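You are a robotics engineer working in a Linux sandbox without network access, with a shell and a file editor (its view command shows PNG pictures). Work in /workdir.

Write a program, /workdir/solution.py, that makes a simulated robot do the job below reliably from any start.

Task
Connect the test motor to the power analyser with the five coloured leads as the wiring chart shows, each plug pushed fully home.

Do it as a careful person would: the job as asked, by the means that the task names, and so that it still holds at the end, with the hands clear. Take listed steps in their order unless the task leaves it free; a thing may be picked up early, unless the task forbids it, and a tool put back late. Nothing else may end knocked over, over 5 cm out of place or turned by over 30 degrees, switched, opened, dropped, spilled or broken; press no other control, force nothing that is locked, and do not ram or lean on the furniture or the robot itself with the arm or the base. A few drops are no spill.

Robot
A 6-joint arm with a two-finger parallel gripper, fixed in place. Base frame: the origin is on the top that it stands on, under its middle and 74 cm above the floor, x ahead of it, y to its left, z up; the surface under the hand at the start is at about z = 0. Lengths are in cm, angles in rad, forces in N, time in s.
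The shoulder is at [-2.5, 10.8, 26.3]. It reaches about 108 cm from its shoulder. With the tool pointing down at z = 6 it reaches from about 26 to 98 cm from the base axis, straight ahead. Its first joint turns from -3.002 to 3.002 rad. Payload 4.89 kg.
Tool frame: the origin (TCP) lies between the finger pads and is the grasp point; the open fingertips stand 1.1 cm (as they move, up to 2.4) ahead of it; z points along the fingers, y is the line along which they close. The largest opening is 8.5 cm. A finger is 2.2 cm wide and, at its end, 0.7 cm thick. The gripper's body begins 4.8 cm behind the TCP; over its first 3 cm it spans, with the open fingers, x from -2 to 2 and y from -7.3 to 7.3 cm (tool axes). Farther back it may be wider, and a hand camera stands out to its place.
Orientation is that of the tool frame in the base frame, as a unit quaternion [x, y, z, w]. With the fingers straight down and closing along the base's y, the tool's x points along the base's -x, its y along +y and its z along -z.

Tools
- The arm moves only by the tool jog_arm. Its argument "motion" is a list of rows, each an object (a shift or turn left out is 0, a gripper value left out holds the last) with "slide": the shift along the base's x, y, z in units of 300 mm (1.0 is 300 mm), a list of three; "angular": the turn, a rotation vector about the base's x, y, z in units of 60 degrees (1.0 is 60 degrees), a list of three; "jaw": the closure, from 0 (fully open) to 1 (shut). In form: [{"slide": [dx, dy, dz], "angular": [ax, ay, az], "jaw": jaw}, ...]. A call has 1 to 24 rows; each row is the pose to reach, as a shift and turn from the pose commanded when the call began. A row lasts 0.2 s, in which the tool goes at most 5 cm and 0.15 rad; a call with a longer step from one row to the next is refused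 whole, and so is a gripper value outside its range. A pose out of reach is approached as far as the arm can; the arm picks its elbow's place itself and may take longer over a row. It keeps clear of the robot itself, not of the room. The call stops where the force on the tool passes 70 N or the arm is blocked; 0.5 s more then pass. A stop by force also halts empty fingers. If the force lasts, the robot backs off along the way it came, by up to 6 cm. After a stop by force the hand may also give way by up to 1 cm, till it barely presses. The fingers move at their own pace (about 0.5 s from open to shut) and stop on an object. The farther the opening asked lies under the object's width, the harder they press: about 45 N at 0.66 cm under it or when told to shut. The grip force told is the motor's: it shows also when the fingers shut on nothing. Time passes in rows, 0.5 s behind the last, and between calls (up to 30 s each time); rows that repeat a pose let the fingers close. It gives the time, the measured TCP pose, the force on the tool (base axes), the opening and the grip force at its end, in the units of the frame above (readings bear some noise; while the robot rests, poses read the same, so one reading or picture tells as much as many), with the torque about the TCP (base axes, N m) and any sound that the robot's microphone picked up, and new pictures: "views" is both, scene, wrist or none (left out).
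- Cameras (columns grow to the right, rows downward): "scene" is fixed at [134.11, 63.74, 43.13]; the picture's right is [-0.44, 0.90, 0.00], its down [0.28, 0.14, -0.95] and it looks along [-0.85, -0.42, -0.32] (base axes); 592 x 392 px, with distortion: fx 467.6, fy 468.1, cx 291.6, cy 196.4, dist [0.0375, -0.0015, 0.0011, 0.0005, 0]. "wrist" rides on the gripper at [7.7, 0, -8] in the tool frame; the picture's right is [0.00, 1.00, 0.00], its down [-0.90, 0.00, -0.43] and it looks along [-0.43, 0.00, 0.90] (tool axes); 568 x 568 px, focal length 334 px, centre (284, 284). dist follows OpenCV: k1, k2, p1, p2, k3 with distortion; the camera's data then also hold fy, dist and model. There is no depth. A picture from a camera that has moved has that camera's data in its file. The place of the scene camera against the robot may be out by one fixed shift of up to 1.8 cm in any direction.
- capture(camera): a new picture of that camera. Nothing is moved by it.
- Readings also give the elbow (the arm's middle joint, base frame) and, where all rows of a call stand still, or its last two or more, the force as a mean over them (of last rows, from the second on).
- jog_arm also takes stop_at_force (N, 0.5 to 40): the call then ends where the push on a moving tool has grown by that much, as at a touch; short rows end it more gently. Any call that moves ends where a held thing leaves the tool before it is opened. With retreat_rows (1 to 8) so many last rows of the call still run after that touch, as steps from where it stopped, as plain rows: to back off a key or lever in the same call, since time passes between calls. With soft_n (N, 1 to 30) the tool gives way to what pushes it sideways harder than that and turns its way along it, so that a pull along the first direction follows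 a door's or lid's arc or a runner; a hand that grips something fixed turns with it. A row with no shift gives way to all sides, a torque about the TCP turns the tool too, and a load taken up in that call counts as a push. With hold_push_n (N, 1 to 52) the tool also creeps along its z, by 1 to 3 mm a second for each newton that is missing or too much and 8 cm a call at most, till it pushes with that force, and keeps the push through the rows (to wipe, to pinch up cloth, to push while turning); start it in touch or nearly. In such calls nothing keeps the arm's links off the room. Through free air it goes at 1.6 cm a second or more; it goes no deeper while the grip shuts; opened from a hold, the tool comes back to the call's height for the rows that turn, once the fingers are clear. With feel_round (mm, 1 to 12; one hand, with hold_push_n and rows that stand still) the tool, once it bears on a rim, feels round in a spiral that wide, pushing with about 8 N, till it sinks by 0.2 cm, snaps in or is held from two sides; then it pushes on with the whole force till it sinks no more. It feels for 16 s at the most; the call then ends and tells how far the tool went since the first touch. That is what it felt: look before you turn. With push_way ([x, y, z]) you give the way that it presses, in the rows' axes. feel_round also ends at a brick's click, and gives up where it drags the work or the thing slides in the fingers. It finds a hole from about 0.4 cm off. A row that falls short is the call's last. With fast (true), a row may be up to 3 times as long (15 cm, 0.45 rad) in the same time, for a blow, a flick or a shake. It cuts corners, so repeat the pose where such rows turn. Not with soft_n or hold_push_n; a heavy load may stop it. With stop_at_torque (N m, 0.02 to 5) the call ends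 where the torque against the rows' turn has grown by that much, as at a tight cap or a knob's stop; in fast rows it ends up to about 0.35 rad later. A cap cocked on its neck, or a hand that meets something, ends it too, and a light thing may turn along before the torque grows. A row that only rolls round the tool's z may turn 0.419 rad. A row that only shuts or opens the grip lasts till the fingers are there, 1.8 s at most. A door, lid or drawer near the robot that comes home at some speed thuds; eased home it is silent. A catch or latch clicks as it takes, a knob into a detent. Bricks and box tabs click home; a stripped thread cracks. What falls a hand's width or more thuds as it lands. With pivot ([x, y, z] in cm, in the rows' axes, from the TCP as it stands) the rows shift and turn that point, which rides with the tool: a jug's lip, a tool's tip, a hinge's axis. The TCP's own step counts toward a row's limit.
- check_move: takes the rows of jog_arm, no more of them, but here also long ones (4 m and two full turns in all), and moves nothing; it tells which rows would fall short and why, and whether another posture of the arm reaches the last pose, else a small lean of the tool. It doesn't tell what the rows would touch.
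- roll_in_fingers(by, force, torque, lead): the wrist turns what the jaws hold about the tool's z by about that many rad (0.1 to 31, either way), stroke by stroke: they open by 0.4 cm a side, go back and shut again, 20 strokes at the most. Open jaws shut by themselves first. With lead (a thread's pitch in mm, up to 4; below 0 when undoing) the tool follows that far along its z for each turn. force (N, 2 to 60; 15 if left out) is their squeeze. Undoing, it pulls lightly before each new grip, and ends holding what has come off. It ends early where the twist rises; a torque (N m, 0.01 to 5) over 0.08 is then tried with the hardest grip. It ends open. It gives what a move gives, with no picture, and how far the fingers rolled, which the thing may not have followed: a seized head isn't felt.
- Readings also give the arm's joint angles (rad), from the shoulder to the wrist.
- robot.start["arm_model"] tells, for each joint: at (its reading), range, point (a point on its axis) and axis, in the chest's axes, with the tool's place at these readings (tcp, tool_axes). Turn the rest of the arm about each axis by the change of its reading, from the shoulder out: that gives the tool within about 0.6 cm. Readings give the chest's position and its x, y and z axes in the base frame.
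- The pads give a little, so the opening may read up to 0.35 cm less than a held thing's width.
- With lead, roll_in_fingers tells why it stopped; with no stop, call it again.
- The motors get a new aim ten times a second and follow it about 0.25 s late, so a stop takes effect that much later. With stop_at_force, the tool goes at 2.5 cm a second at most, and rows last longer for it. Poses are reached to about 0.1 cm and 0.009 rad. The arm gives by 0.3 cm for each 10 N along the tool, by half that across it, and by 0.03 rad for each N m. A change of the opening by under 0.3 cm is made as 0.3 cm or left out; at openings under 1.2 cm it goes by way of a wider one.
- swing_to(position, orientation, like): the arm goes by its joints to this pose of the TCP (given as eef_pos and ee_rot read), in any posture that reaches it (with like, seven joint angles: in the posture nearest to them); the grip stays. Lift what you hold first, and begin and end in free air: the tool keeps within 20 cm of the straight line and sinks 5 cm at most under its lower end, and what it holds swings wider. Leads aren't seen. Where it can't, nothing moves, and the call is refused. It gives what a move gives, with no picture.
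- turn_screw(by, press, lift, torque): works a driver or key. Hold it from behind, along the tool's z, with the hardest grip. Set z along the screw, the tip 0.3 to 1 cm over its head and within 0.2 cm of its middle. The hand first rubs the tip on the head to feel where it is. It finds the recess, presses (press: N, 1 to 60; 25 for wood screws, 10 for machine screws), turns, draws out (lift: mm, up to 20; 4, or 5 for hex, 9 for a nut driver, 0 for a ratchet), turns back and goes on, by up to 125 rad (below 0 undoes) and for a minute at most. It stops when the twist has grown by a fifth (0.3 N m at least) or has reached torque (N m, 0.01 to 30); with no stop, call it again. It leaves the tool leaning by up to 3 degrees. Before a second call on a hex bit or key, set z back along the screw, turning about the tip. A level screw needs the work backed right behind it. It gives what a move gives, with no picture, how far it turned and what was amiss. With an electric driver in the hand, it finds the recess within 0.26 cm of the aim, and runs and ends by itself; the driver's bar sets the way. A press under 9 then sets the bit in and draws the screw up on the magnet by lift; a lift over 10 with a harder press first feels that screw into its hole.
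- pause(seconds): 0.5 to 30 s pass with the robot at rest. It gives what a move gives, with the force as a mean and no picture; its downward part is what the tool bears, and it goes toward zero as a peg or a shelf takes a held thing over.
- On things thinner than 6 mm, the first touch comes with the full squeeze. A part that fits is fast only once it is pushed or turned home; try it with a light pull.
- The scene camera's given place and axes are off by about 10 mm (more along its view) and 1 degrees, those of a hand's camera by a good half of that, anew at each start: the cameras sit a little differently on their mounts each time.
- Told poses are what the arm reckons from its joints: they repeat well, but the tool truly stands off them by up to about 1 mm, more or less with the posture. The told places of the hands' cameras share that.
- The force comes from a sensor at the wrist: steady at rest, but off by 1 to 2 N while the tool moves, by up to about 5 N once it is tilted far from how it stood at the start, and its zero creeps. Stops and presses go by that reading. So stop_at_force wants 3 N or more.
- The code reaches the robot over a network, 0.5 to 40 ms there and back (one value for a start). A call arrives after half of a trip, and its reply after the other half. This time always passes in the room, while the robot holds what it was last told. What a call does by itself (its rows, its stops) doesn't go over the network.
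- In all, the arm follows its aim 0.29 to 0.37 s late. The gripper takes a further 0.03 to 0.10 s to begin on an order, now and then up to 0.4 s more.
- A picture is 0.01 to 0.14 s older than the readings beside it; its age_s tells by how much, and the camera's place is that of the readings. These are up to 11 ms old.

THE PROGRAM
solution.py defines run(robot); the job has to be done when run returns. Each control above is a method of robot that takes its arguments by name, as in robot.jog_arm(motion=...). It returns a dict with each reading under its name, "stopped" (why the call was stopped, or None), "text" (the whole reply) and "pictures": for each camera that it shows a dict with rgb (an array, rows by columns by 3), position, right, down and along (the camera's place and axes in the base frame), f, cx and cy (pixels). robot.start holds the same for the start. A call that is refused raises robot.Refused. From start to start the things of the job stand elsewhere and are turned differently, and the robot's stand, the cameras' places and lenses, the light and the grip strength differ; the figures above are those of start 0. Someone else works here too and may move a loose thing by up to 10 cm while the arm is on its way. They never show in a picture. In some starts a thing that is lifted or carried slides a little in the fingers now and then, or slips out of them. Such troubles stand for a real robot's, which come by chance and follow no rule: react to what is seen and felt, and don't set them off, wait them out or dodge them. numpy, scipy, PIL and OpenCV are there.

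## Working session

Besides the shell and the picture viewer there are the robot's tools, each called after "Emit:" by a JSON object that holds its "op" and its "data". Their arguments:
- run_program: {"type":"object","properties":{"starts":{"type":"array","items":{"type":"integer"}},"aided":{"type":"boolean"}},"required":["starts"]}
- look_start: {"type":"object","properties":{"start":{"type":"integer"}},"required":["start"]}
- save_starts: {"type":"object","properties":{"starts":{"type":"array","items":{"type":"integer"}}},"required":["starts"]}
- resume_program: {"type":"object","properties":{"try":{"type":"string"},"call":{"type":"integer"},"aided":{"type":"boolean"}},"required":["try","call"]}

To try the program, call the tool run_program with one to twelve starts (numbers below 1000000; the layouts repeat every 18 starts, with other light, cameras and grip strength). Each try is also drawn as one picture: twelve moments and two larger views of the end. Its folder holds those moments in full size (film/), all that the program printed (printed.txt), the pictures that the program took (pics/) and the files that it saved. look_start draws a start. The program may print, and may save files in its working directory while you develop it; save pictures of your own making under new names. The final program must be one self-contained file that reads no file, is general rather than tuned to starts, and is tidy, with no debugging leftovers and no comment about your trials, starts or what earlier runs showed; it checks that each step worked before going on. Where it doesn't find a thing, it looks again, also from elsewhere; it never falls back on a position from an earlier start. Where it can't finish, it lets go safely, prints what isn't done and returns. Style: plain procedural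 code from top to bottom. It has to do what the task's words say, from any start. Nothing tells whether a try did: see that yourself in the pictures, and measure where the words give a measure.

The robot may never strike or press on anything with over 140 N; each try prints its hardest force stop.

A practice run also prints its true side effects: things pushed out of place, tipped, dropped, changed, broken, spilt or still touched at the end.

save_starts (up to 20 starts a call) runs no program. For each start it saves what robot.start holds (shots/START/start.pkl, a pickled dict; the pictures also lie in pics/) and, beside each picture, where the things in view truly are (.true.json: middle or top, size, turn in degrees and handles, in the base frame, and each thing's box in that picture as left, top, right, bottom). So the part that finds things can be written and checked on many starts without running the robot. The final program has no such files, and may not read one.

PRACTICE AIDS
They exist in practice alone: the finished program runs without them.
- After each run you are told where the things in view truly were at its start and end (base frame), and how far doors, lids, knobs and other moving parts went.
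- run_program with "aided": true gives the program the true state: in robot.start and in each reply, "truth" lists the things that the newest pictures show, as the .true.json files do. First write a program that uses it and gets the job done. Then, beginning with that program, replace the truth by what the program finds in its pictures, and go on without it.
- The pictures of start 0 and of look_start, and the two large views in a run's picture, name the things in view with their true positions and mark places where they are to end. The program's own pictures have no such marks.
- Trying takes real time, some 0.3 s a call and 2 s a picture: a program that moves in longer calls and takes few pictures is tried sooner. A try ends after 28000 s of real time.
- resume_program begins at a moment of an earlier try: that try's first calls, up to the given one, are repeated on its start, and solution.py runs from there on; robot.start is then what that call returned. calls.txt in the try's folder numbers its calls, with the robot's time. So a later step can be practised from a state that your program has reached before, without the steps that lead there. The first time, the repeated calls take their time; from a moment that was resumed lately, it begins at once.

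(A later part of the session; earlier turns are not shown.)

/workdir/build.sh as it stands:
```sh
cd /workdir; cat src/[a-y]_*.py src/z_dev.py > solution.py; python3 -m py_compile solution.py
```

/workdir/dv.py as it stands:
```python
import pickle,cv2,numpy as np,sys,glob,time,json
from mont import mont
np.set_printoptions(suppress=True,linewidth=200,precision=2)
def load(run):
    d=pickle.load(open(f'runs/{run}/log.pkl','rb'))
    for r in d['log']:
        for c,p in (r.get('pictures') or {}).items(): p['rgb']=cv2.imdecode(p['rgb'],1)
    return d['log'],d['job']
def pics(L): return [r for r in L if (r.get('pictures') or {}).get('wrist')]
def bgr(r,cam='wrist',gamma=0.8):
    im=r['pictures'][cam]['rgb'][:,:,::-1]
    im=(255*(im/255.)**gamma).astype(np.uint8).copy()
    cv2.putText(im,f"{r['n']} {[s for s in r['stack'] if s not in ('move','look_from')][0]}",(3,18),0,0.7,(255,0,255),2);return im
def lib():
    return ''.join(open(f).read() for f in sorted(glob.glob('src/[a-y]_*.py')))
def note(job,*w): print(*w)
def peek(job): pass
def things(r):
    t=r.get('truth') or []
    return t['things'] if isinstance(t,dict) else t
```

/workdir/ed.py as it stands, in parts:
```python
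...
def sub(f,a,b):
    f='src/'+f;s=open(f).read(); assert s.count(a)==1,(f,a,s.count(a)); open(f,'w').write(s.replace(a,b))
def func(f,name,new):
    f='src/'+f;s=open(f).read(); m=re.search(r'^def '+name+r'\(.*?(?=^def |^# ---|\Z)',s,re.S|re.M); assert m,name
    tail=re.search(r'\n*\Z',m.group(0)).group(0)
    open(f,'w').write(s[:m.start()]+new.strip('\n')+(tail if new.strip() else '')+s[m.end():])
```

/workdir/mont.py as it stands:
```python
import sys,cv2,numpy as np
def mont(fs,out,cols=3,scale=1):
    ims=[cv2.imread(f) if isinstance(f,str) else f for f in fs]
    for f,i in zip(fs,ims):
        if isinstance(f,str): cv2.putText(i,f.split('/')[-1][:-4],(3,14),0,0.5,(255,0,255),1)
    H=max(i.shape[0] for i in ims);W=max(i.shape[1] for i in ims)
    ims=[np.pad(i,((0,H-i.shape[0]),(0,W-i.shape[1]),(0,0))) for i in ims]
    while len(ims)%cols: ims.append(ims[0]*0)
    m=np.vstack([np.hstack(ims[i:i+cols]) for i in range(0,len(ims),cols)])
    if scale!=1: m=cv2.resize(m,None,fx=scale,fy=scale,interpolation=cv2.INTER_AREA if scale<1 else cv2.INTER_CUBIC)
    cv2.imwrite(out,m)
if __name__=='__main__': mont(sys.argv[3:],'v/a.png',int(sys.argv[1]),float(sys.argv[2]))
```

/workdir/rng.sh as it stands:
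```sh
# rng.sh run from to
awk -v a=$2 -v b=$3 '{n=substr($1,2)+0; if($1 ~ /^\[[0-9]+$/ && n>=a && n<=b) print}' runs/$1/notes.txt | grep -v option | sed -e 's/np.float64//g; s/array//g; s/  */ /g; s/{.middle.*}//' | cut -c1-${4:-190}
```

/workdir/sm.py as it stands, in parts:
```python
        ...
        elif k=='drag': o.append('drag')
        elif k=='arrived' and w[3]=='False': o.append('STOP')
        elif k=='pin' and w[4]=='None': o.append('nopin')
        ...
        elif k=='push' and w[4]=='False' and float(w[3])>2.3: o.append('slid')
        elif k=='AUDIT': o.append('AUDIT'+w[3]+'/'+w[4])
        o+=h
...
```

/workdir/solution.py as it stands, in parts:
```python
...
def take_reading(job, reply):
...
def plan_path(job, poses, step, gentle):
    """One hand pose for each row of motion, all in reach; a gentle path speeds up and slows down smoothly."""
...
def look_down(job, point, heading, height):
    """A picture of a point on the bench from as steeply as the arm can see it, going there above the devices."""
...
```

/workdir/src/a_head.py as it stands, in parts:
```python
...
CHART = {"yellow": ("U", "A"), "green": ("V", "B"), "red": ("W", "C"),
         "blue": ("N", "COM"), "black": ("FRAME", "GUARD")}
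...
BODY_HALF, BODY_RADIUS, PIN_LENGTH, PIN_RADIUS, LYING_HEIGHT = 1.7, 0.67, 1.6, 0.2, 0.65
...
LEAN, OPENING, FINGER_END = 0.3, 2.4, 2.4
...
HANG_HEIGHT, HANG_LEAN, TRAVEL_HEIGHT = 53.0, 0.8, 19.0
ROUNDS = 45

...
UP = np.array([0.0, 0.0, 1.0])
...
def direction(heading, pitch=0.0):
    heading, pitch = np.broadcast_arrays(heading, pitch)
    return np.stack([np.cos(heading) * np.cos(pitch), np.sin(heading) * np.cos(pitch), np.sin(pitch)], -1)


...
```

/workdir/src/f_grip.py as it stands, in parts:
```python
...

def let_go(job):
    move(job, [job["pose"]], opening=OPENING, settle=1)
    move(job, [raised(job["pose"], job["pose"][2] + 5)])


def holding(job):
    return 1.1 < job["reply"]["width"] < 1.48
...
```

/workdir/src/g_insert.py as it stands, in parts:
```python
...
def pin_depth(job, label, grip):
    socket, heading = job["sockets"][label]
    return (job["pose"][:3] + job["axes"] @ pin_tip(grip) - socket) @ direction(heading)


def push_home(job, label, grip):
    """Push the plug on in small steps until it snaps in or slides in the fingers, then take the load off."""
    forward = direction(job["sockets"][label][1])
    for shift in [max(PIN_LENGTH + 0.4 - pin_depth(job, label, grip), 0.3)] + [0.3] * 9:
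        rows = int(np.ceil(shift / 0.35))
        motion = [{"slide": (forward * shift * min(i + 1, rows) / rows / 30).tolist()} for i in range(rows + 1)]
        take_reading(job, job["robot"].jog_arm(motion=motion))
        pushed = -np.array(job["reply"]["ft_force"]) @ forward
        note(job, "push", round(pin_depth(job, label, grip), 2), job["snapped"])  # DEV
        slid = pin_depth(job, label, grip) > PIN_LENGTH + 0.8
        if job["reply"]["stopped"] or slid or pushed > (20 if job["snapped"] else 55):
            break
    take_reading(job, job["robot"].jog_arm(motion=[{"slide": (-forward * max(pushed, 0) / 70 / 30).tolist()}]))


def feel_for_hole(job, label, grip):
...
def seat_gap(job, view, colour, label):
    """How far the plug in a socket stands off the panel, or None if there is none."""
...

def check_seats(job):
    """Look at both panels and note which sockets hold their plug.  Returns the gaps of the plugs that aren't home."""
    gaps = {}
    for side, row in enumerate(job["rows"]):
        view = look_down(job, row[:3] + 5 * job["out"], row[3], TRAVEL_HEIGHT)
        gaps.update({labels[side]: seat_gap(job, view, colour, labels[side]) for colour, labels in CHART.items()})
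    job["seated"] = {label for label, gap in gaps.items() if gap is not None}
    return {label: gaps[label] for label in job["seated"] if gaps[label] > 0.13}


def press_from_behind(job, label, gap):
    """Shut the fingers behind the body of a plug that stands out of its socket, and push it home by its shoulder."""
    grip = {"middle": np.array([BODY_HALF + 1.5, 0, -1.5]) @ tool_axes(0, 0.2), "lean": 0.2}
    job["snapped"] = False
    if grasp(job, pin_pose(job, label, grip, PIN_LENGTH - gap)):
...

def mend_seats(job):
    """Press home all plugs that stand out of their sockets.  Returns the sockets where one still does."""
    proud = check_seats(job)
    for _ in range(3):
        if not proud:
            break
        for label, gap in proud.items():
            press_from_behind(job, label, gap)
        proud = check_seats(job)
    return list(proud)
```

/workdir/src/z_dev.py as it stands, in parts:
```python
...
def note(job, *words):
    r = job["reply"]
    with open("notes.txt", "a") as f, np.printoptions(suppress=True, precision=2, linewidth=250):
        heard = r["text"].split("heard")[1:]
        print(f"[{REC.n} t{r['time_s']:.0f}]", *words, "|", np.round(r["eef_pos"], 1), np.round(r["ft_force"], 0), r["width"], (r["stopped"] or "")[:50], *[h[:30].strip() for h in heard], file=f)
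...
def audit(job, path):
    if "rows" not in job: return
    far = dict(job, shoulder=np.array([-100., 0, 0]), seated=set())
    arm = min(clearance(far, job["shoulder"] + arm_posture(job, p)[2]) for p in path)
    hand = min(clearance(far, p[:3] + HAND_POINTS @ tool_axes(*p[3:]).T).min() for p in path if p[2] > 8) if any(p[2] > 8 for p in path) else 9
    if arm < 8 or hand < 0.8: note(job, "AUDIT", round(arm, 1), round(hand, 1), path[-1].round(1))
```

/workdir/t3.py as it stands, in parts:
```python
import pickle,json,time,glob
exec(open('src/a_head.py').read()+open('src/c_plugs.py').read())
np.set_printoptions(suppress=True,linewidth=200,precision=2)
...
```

```bash
cd /workdir && python3 sm.py '011*' | sed -E 's/  \|[0-9]+ (red|yel|gre|bla|blu) (A|B|C|U|V|W|N|COM|GUARD|FRAME)( |$)/ \2 /g; s/ +\|[0-9]+ (red|yel|gre|bla|blu) (A|B|C|U|V|W|N|COM|GUARD|FRAME)( |$)/ \2 /g'; for d in runs/011*; do echo ${d#runs/011_} $(grep '\] seat' $d/notes.txt | tail -10 | awk '{printf "%s/%s ", $6,$5}'); done; n=$(grep 'in GUARD' runs/011_start32/notes.txt | tail -1| cut -d' ' -f1 | tr -d '['); sh rng.sh 011_start32 $((n-2)) $((n+8)) 130 | grep -vE 'seat|pin'
```

```text
011_start19 C AUDIT20.1/0.5 AUDIT26.4/0.5 W AUDIT19.2/0.4 A U AUDIT18.4/0.3 B AUDIT20.2/0.5 AUDIT26.4/0.5 V AUDIT18.7/0.3 COM AUDIT20.0/0.4 AUDIT26.1/0.4 N AUDIT18.7/0.3  |164 bla- w0.29 spread GUARD AUDIT20.1/0.4 AUDIT26.2/0.5 FRAME AUDIT19.1/0.4
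011_start20 C AUDIT20.1/0.4 AUDIT26.3/0.4 W AUDIT18.6/0.4 A AUDIT20.0/0.4 AUDIT26.1/0.4 U AUDIT18.5/0.1 GUARD AUDIT19.9/0.3 AUDIT26.0/0.3 FRAME AUDIT19.0/0.2 B AUDIT20.1/0.4 AUDIT26.3/0.5 V AUDIT18.7/0.3 COM AUDIT19.9/0.4 AUDIT26.1/0.5 N AUDIT18.6/0.3
011_start22 C AUDIT20.3/0.5 AUDIT26.4/0.6 W AUDIT18.8/0.5  |51 yel STOP laid B AUDIT20.3/0.4 AUDIT26.5/0.3 V AUDIT18.8/0.4 GUARD AUDIT20.0/0.3 AUDIT26.1/0.3 FRAME AUDIT19.0/0.1 COM AUDIT20.1/0.4 AUDIT26.2/0.4 N AUDIT18.7/0.2 A AUDIT20.0/0.5 AUDIT26.2/0.4  |202 yel U!0.15 F1.25 AUDIT19.2/0.3
011_start23 C AUDIT20.1/0.8 AUDIT26.1/0.5 W AUDIT18.3/0.3 A AUDIT19.5/0.4 AUDIT25.7/0.5 U AUDIT18.2/0.1 B AUDIT19.8/0.6 AUDIT26.0/0.6 V AUDIT18.4/0.4 GUARD AUDIT19.6/0.4 AUDIT25.8/0.4 FRAME AUDIT19.0/0.4 COM AUDIT19.6/0.4 AUDIT25.7/0.4 N AUDIT18.3/0.4
011_start25 C AUDIT20.6/0.2 AUDIT26.7/0.3 W AUDIT18.7/0.1 A U AUDIT18.6/0.0 B AUDIT20.5/0.3 AUDIT26.6/0.4 V AUDIT18.8/0.2 GUARD AUDIT20.2/0.3 AUDIT26.3/0.3 FRAME AUDIT19.1/0.2 COM N AUDIT19.0/0.3
011_start26 C AUDIT20.1/0.3 AUDIT26.2/0.4 W AUDIT18.5/0.4 B AUDIT19.9/0.4 AUDIT26.1/0.5 V AUDIT18.6/0.3  |88 bla nopin laid  |105 yel A!-0.16 F1.11 AUDIT20.0/0.6 AUDIT26.1/0.6 U COM AUDIT19.7/0.3 AUDIT25.8/0.4 N AUDIT18.4/0.5 GUARD AUDIT19.8/0.3 AUDIT25.9/0.4 FRAME AUDIT18.9/0.3
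011_start27 W AUDIT25.2/0.4 C AUDIT26.0/0.3 AUDIT31.0/0.3 U AUDIT26.5/0.2 A AUDIT26.2/0.2 AUDIT31.3/0.3 V AUDIT25.4/0.4 B AUDIT25.8/0.4 AUDIT30.9/0.4 FRAME AUDIT27.5/0.8 GUARD AUDIT26.1/0.2 AUDIT31.0/0.1  |166 blu nopin N AUDIT29.0/0.6 COM AUDIT27.0/0.4 AUDIT28.5/0.4
011_start28 C AUDIT20.5/0.4 AUDIT26.6/0.4 W AUDIT18.9/0.2 A AUDIT20.2/0.4 AUDIT26.4/0.5 U AUDIT18.8/0.3 B AUDIT20.4/0.4 AUDIT26.6/0.4 V AUDIT18.8/0.1 GUARD AUDIT20.2/0.4 AUDIT26.4/0.5 FRAME AUDIT19.1/0.3 COM AUDIT26.3/0.3 N AUDIT18.9/0.2
011_start29 C AUDIT20.1/0.5 AUDIT26.3/0.5 W AUDIT18.5/0.3 A AUDIT19.7/0.6 AUDIT26.0/0.6 U AUDIT18.4/0.3 B AUDIT26.2/0.7 V AUDIT18.7/0.3 GUARD AUDIT19.8/0.4 AUDIT25.9/0.4 FRAME AUDIT19.0/0.3 COM AUDIT19.8/0.5 AUDIT26.0/0.5 N AUDIT18.7/0.3
011_start31 C AUDIT20.1/0.5 AUDIT26.2/0.5 W AUDIT19.1/0.3 A U AUDIT18.4/0.3 B AUDIT19.8/0.4 AUDIT25.9/0.4 V AUDIT18.4/0.2 GUARD AUDIT19.8/0.4 AUDIT26.0/0.5 FRAME AUDIT18.9/0.4 COM AUDIT19.6/0.4 AUDIT25.8/0.5 N AUDIT18.5/0.3
011_start32 C AUDIT20.7/0.8 AUDIT26.8/0.3 W AUDIT18.8/0.0 A AUDIT20.2/0.2 AUDIT26.5/0.3 U AUDIT18.7/0.1 B AUDIT20.6/0.4 AUDIT26.7/0.4 V AUDIT19.1/0.2 COM AUDIT20.3/0.4 AUDIT26.6/0.3 N AUDIT19.0/0.2  |165 bla-  |168 bla- w0.25 spread GUARD AUDIT20.4/0.5 AUDIT26.5/0.5 FRAME AUDIT19.4/0.2
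011_start34 C AUDIT20.1/0.4 AUDIT26.2/0.4 W AUDIT18.4/0.1 B AUDIT19.8/0.4 AUDIT26.0/0.4 V AUDIT18.5/0.2 COM AUDIT19.7/0.4 AUDIT25.8/0.5 N AUDIT18.5/0.3  |126 yel noplan  |130 yel noplan  |134 bla noplan  |137 bla- w0.36 spread GUARD AUDIT19.7/0.4 AUDIT25.9/0.4 FRAME AUDIT18.9/0.3  |189 yel noplan  |194 yel hit  |203 yel- w0.32 spread A AUDIT19.6/0.2 AUDIT25.8/0.2 U AUDIT18.0/0.1
start19 0.04/0.9 0.04/0.9 0.02/0.92 0.04/0.91 0.0/0.88 0.04/0.93 0.04/0.9 0.04/0.9 0.02/0.92 0.02/0.88
start20 0.04/0.88 0.02/0.96 0.0/0.97 0.02/0.95 -0.02/0.92 0.0/0.84 -0.02/0.86 -0.02/0.83 -0.02/0.89 0.02/0.78
start22 0.04/0.96 0.06/0.92 0.04/0.95 0.06/0.92 0.02/0.91 0.08/0.94 0.1/0.91 0.08/0.92 0.08/0.93 0.08/0.88
start23 0.02/0.87 0.0/0.9 0.04/0.87 0.02/0.87 -0.04/0.85 0.04/0.93 0.02/0.89 0.02/0.85 0.04/0.9 0.0/0.86
start25 -0.02/0.95 -0.02/0.93 -0.04/0.94 -0.02/0.94 -0.06/0.86 -0.02/0.93 0.0/0.9 -0.02/0.91 0.0/0.92 -0.04/0.87
start26 0.0/0.95 0.02/0.89 0.02/0.92 0.0/0.9 0.02/0.79 0.02/0.93 0.02/0.87 0.02/0.87 0.0/0.92 -0.02/0.81
start27 0.04/0.93 0.04/0.93 0.04/0.95 0.04/0.92 0.0/0.93 0.0/0.94 0.0/0.91 0.0/0.9 0.0/0.95 -0.04/0.94
start28 0.04/0.98 0.02/0.96 0.02/0.95 0.0/0.97 -0.02/0.94 0.02/0.96 0.02/0.93 0.02/0.93 0.02/0.96 0.0/0.94
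start29 -0.02/0.99 -0.02/0.98 -0.02/0.98 -0.02/0.94 -0.04/0.98 0.0/0.99 0.0/0.95 -0.02/0.98 -0.02/0.98 -0.06/0.96
start31 -0.02/0.88 0.04/0.92 0.02/0.91 0.02/0.89 -0.02/0.97 0.02/0.98 0.06/0.93 0.04/0.97 0.04/0.93 0.04/0.93
start32 0.0/0.97 -0.04/0.97 -0.02/0.97 -0.02/0.97 0.0/0.8 -0.04/0.98 -0.04/0.95 -0.04/0.95 -0.04/0.98 -0.06/0.98
start34 0.0/0.87 0.0/0.89 0.0/0.92 0.0/0.9 -0.04/0.9 0.02/0.94 0.02/0.91 0.02/0.89 0.02/0.91 0.0/0.87
[192 t572] aim [0.08 0.04 0.03] -0.062 | [48.8 27.8 6.6] [ 1. -1. 1.] 1.27 
[194 t576] in GUARD 0 0.81 | [48.8 25.3 6.8] [ 2. 2. -0.] 1.27 
[195 t577] push 1.67 True | [48.7 24.5 6.8] [ 3. 12. 1.] 1.27 : snap
[196 t578] push 1.67 True | [48.7 24.4 6.8] [ 2. 20. 1.] 1.27 
[198 t581] AUDIT 20.4 0.5 [48.7 24.1 11.7 -1.6 0.2] | [48.7 24.1 6.7] [ 1. -1. 0.] 2.36 
[199 t582] AUDIT 26.5 0.5 [36.6 29.4 40. -1.6 -0.1] | [48.6 24.1 11.7] [ 0. -2. -0.] 2.36 
[201 t587] ROUND black [62.48 41.65 0.65 3.94 0. ] 9 | [70.6 29.4 40. ] [-0. -1. 1.] 2.36 
[202 t590] close black [62.48 41.65 0.65 3.94 0. ] [[62.61 41.6 0.65 3.9 0. ]] (np.float32(2.0), ([63.36, 42.31, 3.04, 3.9 , 0.3 ]
```

```bash
cd /workdir && sh rng.sh 011_start32 202 225 150 | grep -vE 'seat|AUDIT' | sed 's/{.*//' ; python3 - <<'E'
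from dv import *
ims=[]
for run in ('011_start32','011_start34'):
    L,J=load(run);P=[r for r in pics(L) if 'check_seats' in r['stack']][-2:]
    ims+=[cv2.resize(bgr(r)[:310,60:510],None,fx=1.6,fy=1.6,interpolation=cv2.INTER_CUBIC) for r in P]
mont(ims,'v/a.png',2,1)
E
```

```text
[202 t590] close black [62.48 41.65 0.65 3.94 0. ] [[62.61 41.6 0.65 3.9 0. ]] (np.float32(2.0), ([63.36, 42.31, 3.04, 3.9 , 0.3 ])) | [57.9 36.9 19.1
[205 t596] down [-0. 0.07 -0.05 -6.29 -0. ] | [63.4 42.4 3. ] [ 0. -1. 1.] 2.36 
[206 t598] shut True | [63.3 42.4 3.1] [-0. -0. 4.] 1.33 
[207 t607] arrived True | [60.4 29.8 10.4] [ 2. -0. -0.] 1.33 
[209 t608] pin black ((405.34362678364323), (413.84362678364323), (271.8008607868688)) [[265.8, 405.5], [267.3, 414.1]]  | [60.4 27.9 7.1] [ 3. -1. 0.
[209 t608] aim [-0. 0.19 0. ] 0.003 | [60.4 27.9 7.1] [ 3. -1. 0.] 1.33 
[211 t611] in FRAME 0 0.74 | [60.2 25.7 7.1] [-0. 6. 2.] 1.33 
[212 t613] push 1.33 False | [60.2 25. 7.1] [ 4. 24. -1.] 1.33 
[213 t614] push 1.46 False | [60.2 24.9 7.1] [ 3. 28. -1.] 1.33 
[214 t615] push 2.01 True | [60.2 24.4 7.1] [ 3. 21. -1.] 1.33 : snap
```

View /workdir/v/a.png

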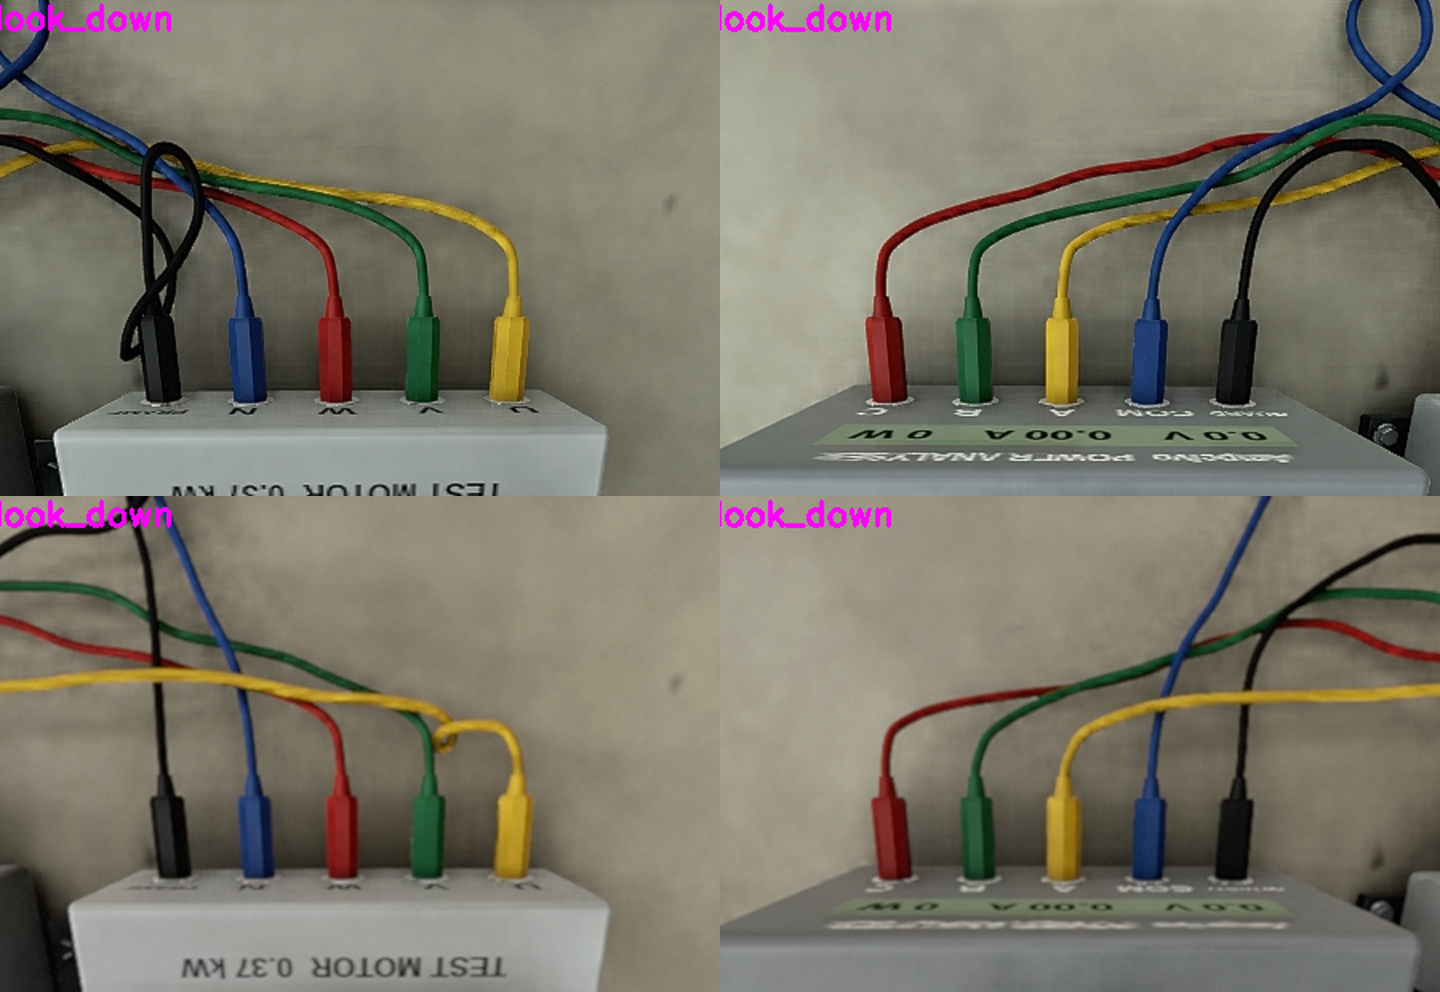

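```bash
cd /workdir && sh rng.sh 011_start22 52 62 170 | grep -vE 'seat|AUDIT' | sed 's/{.*//'; sh rng.sh 011_start22 203 215 170 | grep -E 'close|pin|aim|in |felt|shut' | sed 's/{.*//';echo; sh rng.sh 011_start26 89 102 170 | grep -vE 'seat|AUDIT' | sed 's/{.*//'; sh rng.sh 011_start26 106 120 170 | grep -E 'close|pin|aim|in |felt|shut' | sed 's/{.*//'; python3 - <<'E'
from dv import *
ims=[]
for run,a,b in (('011_start22',52,60),('011_start26',89,101)):
    L,J=load(run)
    for r in L:
        if a<=r['n']<=b:
            if r.get('stopped') and 'come_down' not in r['stack']: print(r['n'],r['stack'],r['stopped'],r['width'],r.get('heard'))
            for c in (r.get('pictures') or {}):
                im=bgr(r,c);ims.append(cv2.resize(im[:450,:568] if c=='wrist' else im,(568,420)))
mont(ims,'v/a.png',3,1)
E
```

```text
[52 t141] close yellow [51.2 28.04 0.65 5.4 0. ] [[51.09 28.04 0.65 5.4 0. ]] (np.float32(0.0), ([50.5 , 28.76, 2.7 , 5.4 , 0.3 ])) | [55.3 23. 18.9] [-0. 0. 1.] 2.41 
[55 t147] down [-0.01 -0.04 -0.01 -6.28 0. ] | [50.5 28.7 2.7] [-0. -0. 0.] 2.41 
[56 t149] shut True | [50.5 28.7 2.7] [-0. 0. 1.] 1.29 
[56 t149] spot [74.5 37.9 0. ] 4.7 | [50.5 28.7 2.7] [-0. 0. 1.] 1.29 
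[57 t159] arrived False | [51.1 29.4 26.6] [ 0. -0. -0.] 1.29 stopped in row 8: the force on the tool changed by
[59 t173] laid [39.1 38. 3.1 4.7 0.3] | [39.1 38. 3.1] [-0. 0. 1.] 1.29 
[203 t553] close yellow [70.39 35.65 0.65 6.17 0. ] [[70.34 35.6 0.65 6.17 0. ]] (np.float32(0.0), ([69.41, 35.71, 2.7 , 6.17, 0.3 ])) | [76.9 34.9 19. ] [0. 0. 2.] 2.35 
[207 t560] shut True | [69.4 35.7 2.8] [ 1. -1. 0.] 1.29 
[210 t572] pin yellow ((402.12128039106875), (418.62128039106875), (283.5578657631197)) [[283.0, 387.2], [283.1, 396.4]]  | [79.7 22.7 6.7] [0. 0. 1.] 1.29 
[210 t572] aim [-0.4 0.03 -0.1 ] -0.221 | [79.7 22.7 6.7] [0. 0. 1.] 1.29 
[212 t576] in U 0 0.15 | [79.7 20.9 6.8] [0. 2. 1.] 1.29 stopped in row 7: the force on the tool changed by
[213 t581] felt 0.15 1.25 | [79.7 19.7 6.6] [-0. 2. -1.] 1.29 stopped in row 4: it sank and bears again, or is h

[89 t252] close black [67.64 21.82 0.65 4.93 0. ] [[68.03 19.97 0.65 4.92 0. ]] (np.float32(2.2), ([67.72, 21.38, 3.04, 4.92, 0.3 ])) | [69. 15.4 19. ] [-1. -0. -0.] 2.39
[92 t258] down [ 0.03 -0.02 0.01 -6.28 -0. ] | [67.8 21.4 3. ] [ 1. -0. 2.] 2.39 
[93 t259] shut True | [67.7 21.4 3.1] [-1. 1. 1.] 1.32 
[93 t259] spot [72.7 31. 0. ] 10.3 | [67.7 21.4 3.1] [-1. 1. 1.] 1.32 
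[97 t291] arrived True | [48.7 20.3 10.5] [ 0. 1. -0.] 1.28 
[99 t292] pin black None [[274.8, 414.4], [275.7, 421.5]]  | [48.7 18.3 7. ] [ 0. 0. -1.] 1.28 
[100 t303] laid [48.8 30. 3.1 -1.6 0.3] | [48.7 30.1 3.3] [-0. 1. 4.] 1.28 
[106 t318] close yellow [45.84 21.93 0.65 5.28 0. ] [[45.74 22.08 0.65 5.27 0. ]] (np.float32(0.00962168), ([45.25, 22.87, 2.7 , 5.27, 0.3 ])) | [49.4 16.4 19.1] [ 1. 0. 
[110 t325] shut True | [45.3 22.8 2.6] [ 0. -0. 0.] 1.28 
[116 t359] pin yellow ((421.26350508229314), (428.26350508229314), (273.828524809927)) [[274.3, 418.8], [275.3, 426.0]]  | [41.5 17.7 6.5] [0. 0. 0.] 1.28 
[116 t359] aim [-0.06 -0.06 -0.03] -0.006 | [41.5 17.7 6.5] [0. 0. 0.] 1.28 
[118 t362] in A 0 -0.16 | [41.6 16.4 6.6] [-1. -1. 1.] 1.28 stopped in row 6: the force on the tool changed by
[119 t373] felt -0.16 1.11 | [41.5 15.1 6.7] [ 1. 2. -0.] 1.28 stopped in row 4: it sank and bears again, or is h
57 ['move', 'hoist', 'lift_and_lay', 'connect_end'] stopped in row 8: the force on the tool changed by as much as was asked; the commanded pose now lies on the row's line, as far along as the tool got 1.29 None
```

View /workdir/v/a.png

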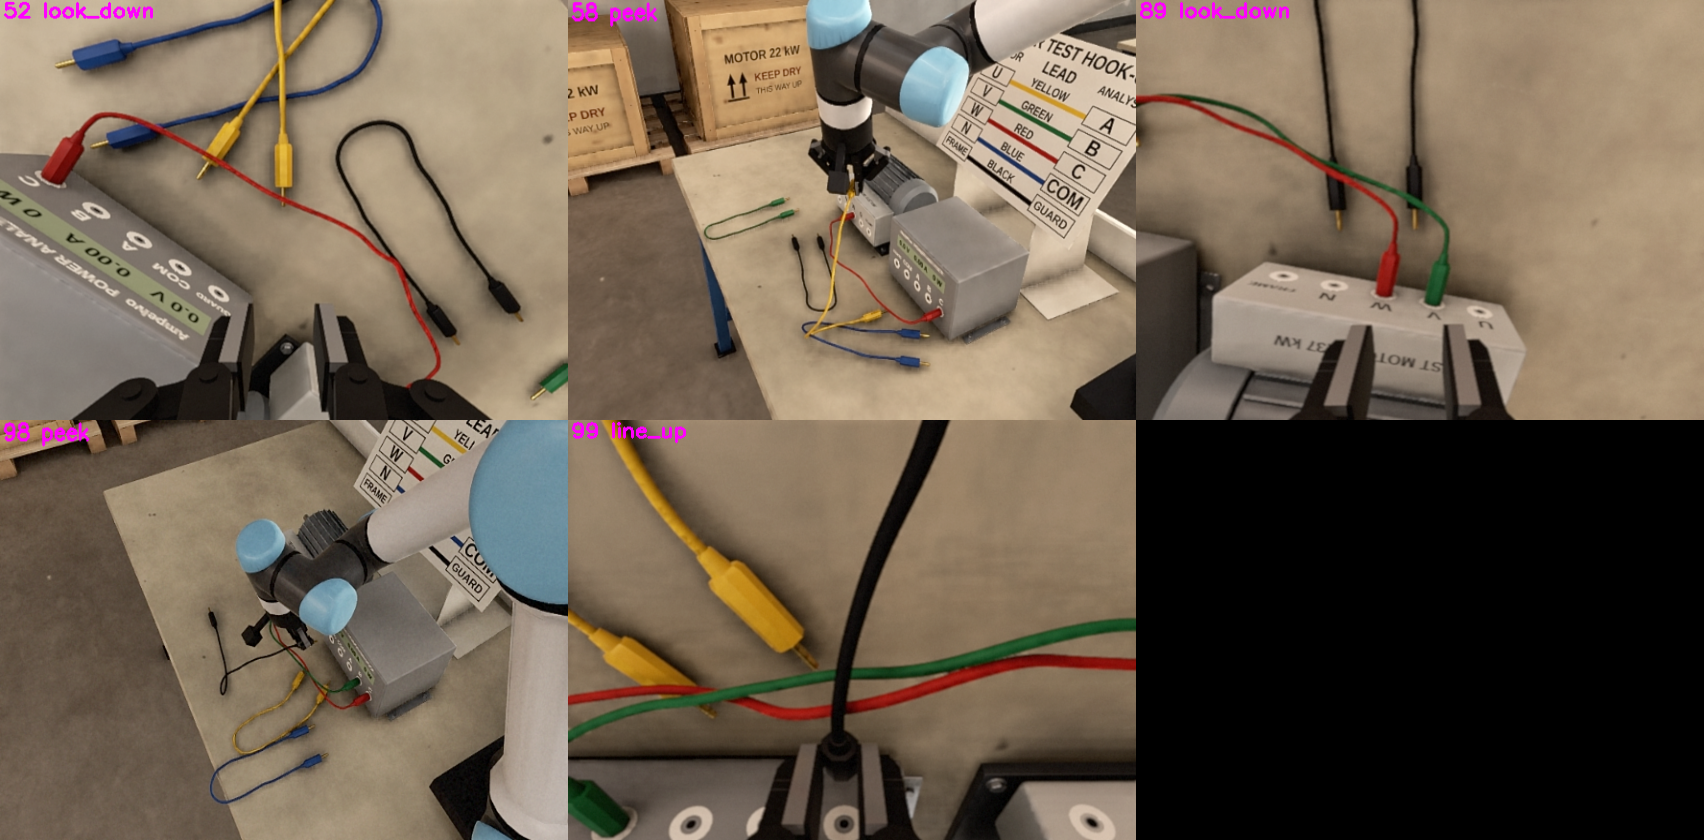

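```bash
cd /workdir && cp -r src src_011 && python3 - <<'E'
from ed import *
func('g_insert.py','push_home','''
def push_home(job, label, grip):
    """Push the plug on in small steps until it has snapped in or slides in the fingers, then take the load off."""
    forward = direction(job["sockets"][label][1])
    for shift in [max(PIN_LENGTH + 0.4 - pin_depth(job, label, grip), 0.3)] + [0.3] * 9:
        had_snapped, rows = job["snapped"], int(np.ceil(shift / 0.35))
        motion = [{"slide": (forward * shift * min(i + 1, rows) / rows / 30).tolist()} for i in range(rows + 1)]
        take_reading(job, job["robot"].jog_arm(motion=motion))
        pushed = -np.array(job["reply"]["ft_force"]) @ forward
        note(job, "push", round(pin_depth(job, label, grip), 2), job["snapped"])  # DEV
        slid = pin_depth(job, label, grip) > PIN_LENGTH + 0.8
        if job["reply"]["stopped"] or slid or pushed > (20 if had_snapped else 55):
            break
    take_reading(job, job["robot"].jog_arm(motion=[{"slide": (-forward * max(pushed, 0) / 70 / 30).tolist()}]))
''')
func('g_insert.py','check_seats','''
def check_seats(job):
    """Look at both panels and note which sockets hold their plug.  Returns how far each of these stands out."""
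    gaps = {}
    for side, row in enumerate(job["rows"]):
        view = look_down(job, row[:3] + 5 * job["out"], row[3], TRAVEL_HEIGHT)
        seen = {labels[side]: seat_gap(job, view, colour, labels[side]) for colour, labels in CHART.items()}
        seen = {label: gap for label, gap in seen.items() if gap is not None}
        # A small offset that a whole row shares is the camera's.
        shared = np.clip(np.median([*seen.values(), 0, 0]), -0.08, 0.08)
        gaps.update({label: gap - shared for label, gap in seen.items()})
    job["seated"] = set(gaps)
    return gaps
''')
func('g_insert.py','mend_seats','''
def mend_seats(job):
    """Press home all plugs that stand out of their sockets.  Returns the sockets where one still does."""
    gaps = check_seats(job)
    for limit in (SEAT_TOLERANCE / 2, SEAT_TOLERANCE, SEAT_TOLERANCE):
        proud = [label for label in gaps if gaps[label] > limit]
        if not proud:
            break
        for label in proud:
            press_from_behind(job, label, gaps[label])
        gaps = check_seats(job)
    return [label for label in gaps if gaps[label] > SEAT_TOLERANCE]
''')
sub('a_head.py','ROUNDS = 45','SEAT_TOLERANCE, ROUNDS = 0.12, 60')
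func('f_grip.py','let_go','''
def let_go(job):
    """Open the fingers and take them up and a little back."""
    move(job, [job["pose"]], opening=OPENING, settle=1)
    move(job, [job["pose"] + [*(5 * UP - direction(job["pose"][3])), 0, 0]])
''')
open('src/z_dev.py','a').write('''
DROP = False
_move = move
_rng = np.random.default_rng()
def move(job, poses, **kw):
    import sys
    caller = sys._getframe(1).f_code.co_name
    key = len(job["seated"])
    if DROP and caller in ("hoist", "lift_and_lay", "carry_across") and job.setdefault("drops", {}).get(key, 0) < 1:
        if _rng.random() < {"hoist": 0.3, "lift_and_lay": 1, "carry_across": 1}[caller]:
            job["drops"][key] = 1
            path = plan_path(job, poses, 4.2, False)
            cut = max(int(len(path) * _rng.uniform(0.2, 1.05)), 1)
            _move(job, path[:cut], **{k: v for k, v in kw.items() if k != "gentle"})
            _move(job, [job["pose"]], opening=OPENING, settle=2); _move(job, [job["pose"]], opening=0, settle=2)
            note(job, "DROP", caller)
            return False
    return _move(job, poses, **kw)
''')
sub('z_dev.py','if arm < 8 or hand < 0.8:','if arm < 8 or hand < 0.3:')
E
sed -i "s/        elif k=='AUDIT'/        elif k=='DROP': o.append('DROP'+w[3][:1])\n&/; s/k=='arrived' and w\[3\]=='False'/& and not o[-1].startswith('DROP') and o[-1]!='thud'/" sm.py
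sh build.sh && sed -i 's/^DROP = False/DROP = True/' solution.py
```

```text
(no output)
```

Emit:
{"op": "run_program", "data": {"starts": [36,42,47,49,51,53], "aided": true}}

```text
start 36: the program ran to its end; ended at 1110 s after 429 calls; force stops 2, the hardest at 96 N; side effects: none; picture: runs/012_start36/film.png
truly, at the start (base frame, cm): yellow lead middle [46.6, 40.7, 0.3]; yellow plug middle [49.8, 28.5, 0.6], turned -179.0 degrees; yellow plug middle [43.8, 28.4, 0.6], turned -179.0 degrees; green lead middle [79.6, 39.8, 0.4]; green plug middle [86.6, 29.0, 0.6], turned -158.0 degrees; green plug middle [81.2, 27.6, 0.6], turned -162.0 degrees; red lead middle [55.2, 40.6, 0.3]; red plug middle [62.3, 30.1, 0.6], turned -159.0 degrees; red plug middle [56.7, 28.0, 0.6], turned -159.0 degrees; blue lead middle [31.8, 36.6, 0.3]; blue plug middle [33.1, 24.0, 0.6], turned 172.0 degrees; blue plug middle [27.2, 24.8, 0.6], turned 172.0 degrees; black lead middle [76.9, 40.7, 0.5]; black plug middle [74.1, 28.1, 0.7], turned 154.0 degrees; black plug middle [68.8, 31.4, 0.6], turned 155.0 degrees; wiring chart middle [63.6, -14.4, 20.8], turned 177.0 degrees
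truly, at the end (base frame, cm): yellow lead middle [63.1, 25.4, 2.8]; yellow plug middle [79.7, 18.2, 4.6], turned -179.0 degrees; yellow plug middle [46.5, 18.2, 4.6], turned 180.0 degrees; green lead middle [59.6, 25.9, 4.2]; green plug middle [42.9, 18.2, 4.6], turned -1.0 degrees; green plug middle [76.1, 18.2, 4.6], turned 0.0 degrees; red lead middle [55.9, 25.9, 4.3]; red plug middle [39.3, 18.2, 4.6], turned 0.0 degrees; red plug middle [72.5, 18.2, 4.6], turned 0.0 degrees; blue lead middle [58.8, 28.8, 3.3]; blue plug middle [50.1, 18.2, 4.6], turned 180.0 degrees; blue plug middle [68.9, 18.2, 4.6], turned 0.0 degrees; black lead middle [59.5, 30.0, 2.3]; black plug middle [65.3, 18.2, 4.6], turned -180.0 degrees; black plug middle [53.7, 18.2, 4.6], turned 180.0 degrees
All ten plugs are home.

start 42: the program ran to its end; ended at 1077 s after 386 calls; force stops 0; side effects: none; picture: runs/012_start42/film.png
truly, at the start (base frame, cm): yellow lead middle [77.9, -39.8, 0.3]; yellow plug middle [71.3, -29.0, 0.6], turned 18.0 degrees; yellow plug middle [77.0, -27.2, 0.6], turned 18.0 degrees; green lead middle [44.6, -47.9, 0.2]; green plug middle [40.2, -36.0, 0.7], turned 7.0 degrees; green plug middle [46.2, -35.4, 0.6], turned 7.0 degrees; red lead middle [59.2, -34.8, 0.3]; red plug middle [55.2, -22.8, 0.6], turned 5.0 degrees; red plug middle [61.2, -22.3, 0.6], turned 5.0 degrees; blue lead middle [89.0, -39.0, 0.3]; blue plug middle [86.0, -26.8, 0.6], turned 0.0 degrees; blue plug middle [92.0, -26.8, 0.6], turned 0.0 degrees; black lead middle [40.4, -35.0, 0.3]; black plug middle [41.3, -22.4, 0.6], turned -18.0 degrees; black plug middle [47.0, -24.2, 0.6], turned -18.0 degrees; wiring chart middle [58.6, 15.5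, 20.8], turned 0.0 degrees
truly, at the end (base frame, cm): yellow lead middle [57.0, -25.5, 3.0]; yellow plug middle [40.3, -18.2, 4.6], turned 1.0 degrees; yellow plug middle [73.5, -18.2, 4.6], turned -1.0 degrees; green lead middle [60.7, -25.3, 3.5]; green plug middle [43.9, -18.2, 4.6], turned -179.0 degrees; green plug middle [77.1, -18.2, 4.6], turned 0.0 degrees; red lead middle [64.0, -24.9, 3.0]; red plug middle [47.5, -18.2, 4.6], turned -180.0 degrees; red plug middle [80.7, -18.2, 4.6], turned 0.0 degrees; blue lead middle [60.8, -27.6, 2.6]; blue plug middle [51.1, -18.2, 4.6], turned -174.0 degrees; blue plug middle [69.9, -18.2, 4.6], turned 180.0 degrees; black lead middle [58.5, -29.8, 2.9]; black plug middle [54.7, -18.2, 4.6], turned 0.0 degrees; black plug middle [66.3, -18.2, 4.6], turned 1.0 degrees
All ten plugs are home.

start 47: the program ran to its end; ended at 998 s after 393 calls; force stops 4, the hardest at 102 N; side effects: none; picture: runs/012_start47/film.png
truly, at the start (base frame, cm): yellow lead middle [36.5, 34.3, 0.3]; yellow plug middle [41.4, 22.7, 0.6], turned -171.0 degrees; yellow plug middle [35.4, 21.7, 0.6], turned -171.0 degrees; green lead middle [68.3, 37.4, 0.3]; green plug middle [77.1, 28.3, 0.6], turned -150.0 degrees; green plug middle [72.0, 25.2, 0.6], turned -150.0 degrees; red lead middle [56.8, 32.8, 0.3]; red plug middle [52.7, 20.6, 0.6], turned 147.0 degrees; red plug middle [47.9, 24.1, 0.6], turned 152.0 degrees; blue lead middle [15.6, 29.3, 0.3]; blue plug middle [22.8, 19.0, 0.6], turned -159.0 degrees; blue plug middle [17.3, 16.8, 0.6], turned -159.0 degrees; black lead middle [60.0, 36.5, 0.4]; black plug middle [66.0, 25.3, 0.6], turned -165.0 degrees; black plug middle [60.2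, 23.7, 0.7], turned -165.0 degrees; wiring chart middle [43.4, -17.1, 20.8], turned 175.0 degrees
truly, at the end (base frame, cm): yellow lead middle [53.1, 20.2, 2.6]; yellow plug middle [69.7, 13.2, 4.6], turned -180.0 degrees; yellow plug middle [36.5, 13.2, 4.6], turned 179.0 degrees; green lead middle [49.7, 20.3, 5.7]; green plug middle [32.9, 13.2, 4.6], turned 179.0 degrees; green plug middle [66.1, 13.2, 4.6], turned -1.0 degrees; red lead middle [45.8, 20.8, 3.9]; red plug middle [29.3, 13.2, 4.6], turned 0.0 degrees; red plug middle [62.5, 13.2, 4.6], turned 1.0 degrees; blue lead middle [51.3, 19.9, 6.7]; blue plug middle [58.9, 13.2, 4.6], turned 166.0 degrees; blue plug middle [40.1, 13.2, 4.6], turned 0.0 degrees; black lead middle [49.9, 24.2, 2.7]; black plug middle [43.7, 13.2, 4.6], turned 180.0 degrees; black plug middle [55.3, 13.2, 4.6], turned -146.0 degrees
All ten plugs are home.

start 49: the program ran to its end; ended at 1285 s after 468 calls; force stops 0; side effects: none; picture: runs/012_start49/film.png
truly, at the start (base frame, cm): yellow lead middle [50.0, 33.6, 0.3]; yellow plug middle [51.6, 21.1, 0.6], turned 174.0 degrees; yellow plug middle [45.6, 21.7, 0.6], turned 174.0 degrees; green lead middle [89.4, 22.5, 0.3]; green plug middle [92.8, 10.3, 0.6], turned -178.0 degrees; green plug middle [86.8, 10.1, 0.6], turned -178.0 degrees; red lead middle [62.0, 28.0, 0.3]; red plug middle [62.4, 15.4, 0.6], turned 168.0 degrees; red plug middle [56.5, 16.6, 0.6], turned 168.0 degrees; blue lead middle [33.4, 28.0, 0.3]; blue plug middle [30.1, 15.8, 0.6], turned 151.0 degrees; blue plug middle [24.8, 18.7, 0.6], turned 151.0 degrees; black lead middle [75.1, 36.7, 0.3]; black plug middle [75.2, 24.0, 0.6], turned 167.0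 degrees; black plug middle [69.4, 25.4, 0.6], turned 167.0 degrees; wiring chart middle [62.2, -17.8, 20.8], turned 175.0 degrees
truly, at the end (base frame, cm): yellow lead middle [63.1, 20.6, 2.9]; yellow plug middle [79.7, 13.2, 4.6], turned -179.0 degrees; yellow plug middle [46.5, 13.2, 4.6], turned 179.0 degrees; green lead middle [60.0, 20.8, 3.9]; green plug middle [76.1, 13.2, 4.6], turned 180.0 degrees; green plug middle [42.9, 13.2, 4.6], turned 179.0 degrees; red lead middle [55.7, 20.7, 3.4]; red plug middle [39.3, 13.2, 4.6], turned 0.0 degrees; red plug middle [72.5, 13.2, 4.6], turned 1.0 degrees; blue lead middle [62.2, 23.8, 2.9]; blue plug middle [50.1, 13.2, 4.6], turned 0.0 degrees; blue plug middle [68.9, 13.2, 4.6], turned 0.0 degrees; black lead middle [62.5, 24.2, 2.3]; black plug middle [65.3, 13.2, 4.6], turned 180.0 degrees; black plug middle [53.7, 13.2, 4.6], turned 180.0 degrees
All ten plugs are home.

start 51: the program ran to its end; ended at 1054 s after 405 calls; force stops 0; side effects: none; picture: runs/012_start51/film.png
truly, at the start (base frame, cm): yellow lead middle [34.8, 34.2, 0.3]; yellow plug middle [40.1, 22.8, 0.6], turned -169.0 degrees; yellow plug middle [34.2, 21.6, 0.6], turned -169.0 degrees; green lead middle [69.3, 46.8, 0.3]; green plug middle [69.3, 34.1, 0.6], turned 167.0 degrees; green plug middle [63.4, 35.5, 0.7], turned 164.0 degrees; red lead middle [54.8, 40.1, 0.4]; red plug middle [51.2, 28.0, 0.6], turned 152.0 degrees; red plug middle [46.0, 31.0, 0.6], turned 150.0 degrees; blue lead middle [14.5, 37.2, 0.3]; blue plug middle [22.2, 27.2, 0.6], turned -156.0 degrees; blue plug middle [16.8, 24.7, 0.6], turned -156.0 degrees; black lead middle [63.0, 36.9, 0.4]; black plug middle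 [67.3, 25.3, 0.6], turned -172.0 degrees; black plug middle [61.4, 24.2, 0.6], turned -179.0 degrees
truly, at the end (base frame, cm): yellow lead middle [53.2, 25.6, 3.5]; yellow plug middle [69.7, 18.2, 4.6], turned -179.0 degrees; yellow plug middle [36.5, 18.2, 4.6], turned 179.0 degrees; green lead middle [49.3, 25.5, 3.2]; green plug middle [66.1, 18.2, 4.6], turned -180.0 degrees; green plug middle [32.9, 18.2, 4.6], turned 180.0 degrees; red lead middle [46.3, 25.7, 4.3]; red plug middle [29.3, 18.2, 4.6], turned 179.0 degrees; red plug middle [62.5, 18.2, 4.6], turned 0.0 degrees; blue lead middle [49.5, 29.4, 2.5]; blue plug middle [40.1, 18.2, 4.6], turned 0.0 degrees; blue plug middle [58.9, 18.2, 4.6], turned 0.0 degrees; black lead middle [50.1, 29.1, 3.0]; black plug middle [43.7, 18.2, 4.6], turned 180.0 degrees; black plug middle [55.3, 18.2, 4.6], turned -180.0 degrees
All ten plugs are home.

start 53: the program ran to its end; ended at 1614 s after 582 calls; force stops 0; side effects: none; picture: runs/012_start53/film.png
truly, at the start (base frame, cm): yellow lead middle [41.7, 35.7, 0.3]; yellow plug middle [46.5, 24.1, 0.6], turned -171.0 degrees; yellow plug middle [40.6, 23.1, 0.6], turned -171.0 degrees; green lead middle [87.7, 24.0, 0.3]; green plug middle [88.0, 11.4, 0.6], turned 168.0 degrees; green plug middle [82.1, 12.7, 0.6], turned 168.0 degrees; red lead middle [59.6, 37.2, 0.4]; red plug middle [57.6, 24.7, 0.6], turned 160.0 degrees; red plug middle [52.1, 27.0, 0.6], turned 156.0 degrees; blue lead middle [15.2, 21.4, 0.3]; blue plug middle [22.7, 11.2, 0.6], turned -157.0 degrees; blue plug middle [17.2, 8.9, 0.6], turned -157.0 degrees; black lead middle [67.4, 35.6, 0.4]; black plug middle [73.3, 24.3, 0.6], turned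 -166.0 degrees; black plug middle [67.5, 22.9, 0.6], turned -168.0 degrees
truly, at the end (base frame, cm): yellow lead middle [58.1, 20.5, 2.6]; yellow plug middle [74.7, 13.2, 4.6], turned -180.0 degrees; yellow plug middle [41.5, 13.2, 4.6], turned 180.0 degrees; green lead middle [54.9, 20.6, 3.9]; green plug middle [71.1, 13.2, 4.6], turned -180.0 degrees; green plug middle [37.9, 13.2, 4.6], turned 179.0 degrees; red lead middle [51.4, 20.6, 4.6]; red plug middle [67.5, 13.2, 4.6], turned 180.0 degrees; red plug middle [34.3, 13.2, 4.6], turned 0.0 degrees; blue lead middle [55.9, 22.2, 4.7]; blue plug middle [64.9, 23.2, 0.7], turned -152.0 degrees; blue plug middle [45.1, 13.2, 4.6], turned -180.0 degrees; black lead middle [54.8, 23.6, 2.3]; black plug middle [48.7, 13.2, 4.6], turned 180.0 degrees; black plug middle [60.3, 13.2, 4.6], turned -166.0 degrees
Not done: no plug is home in N.
```

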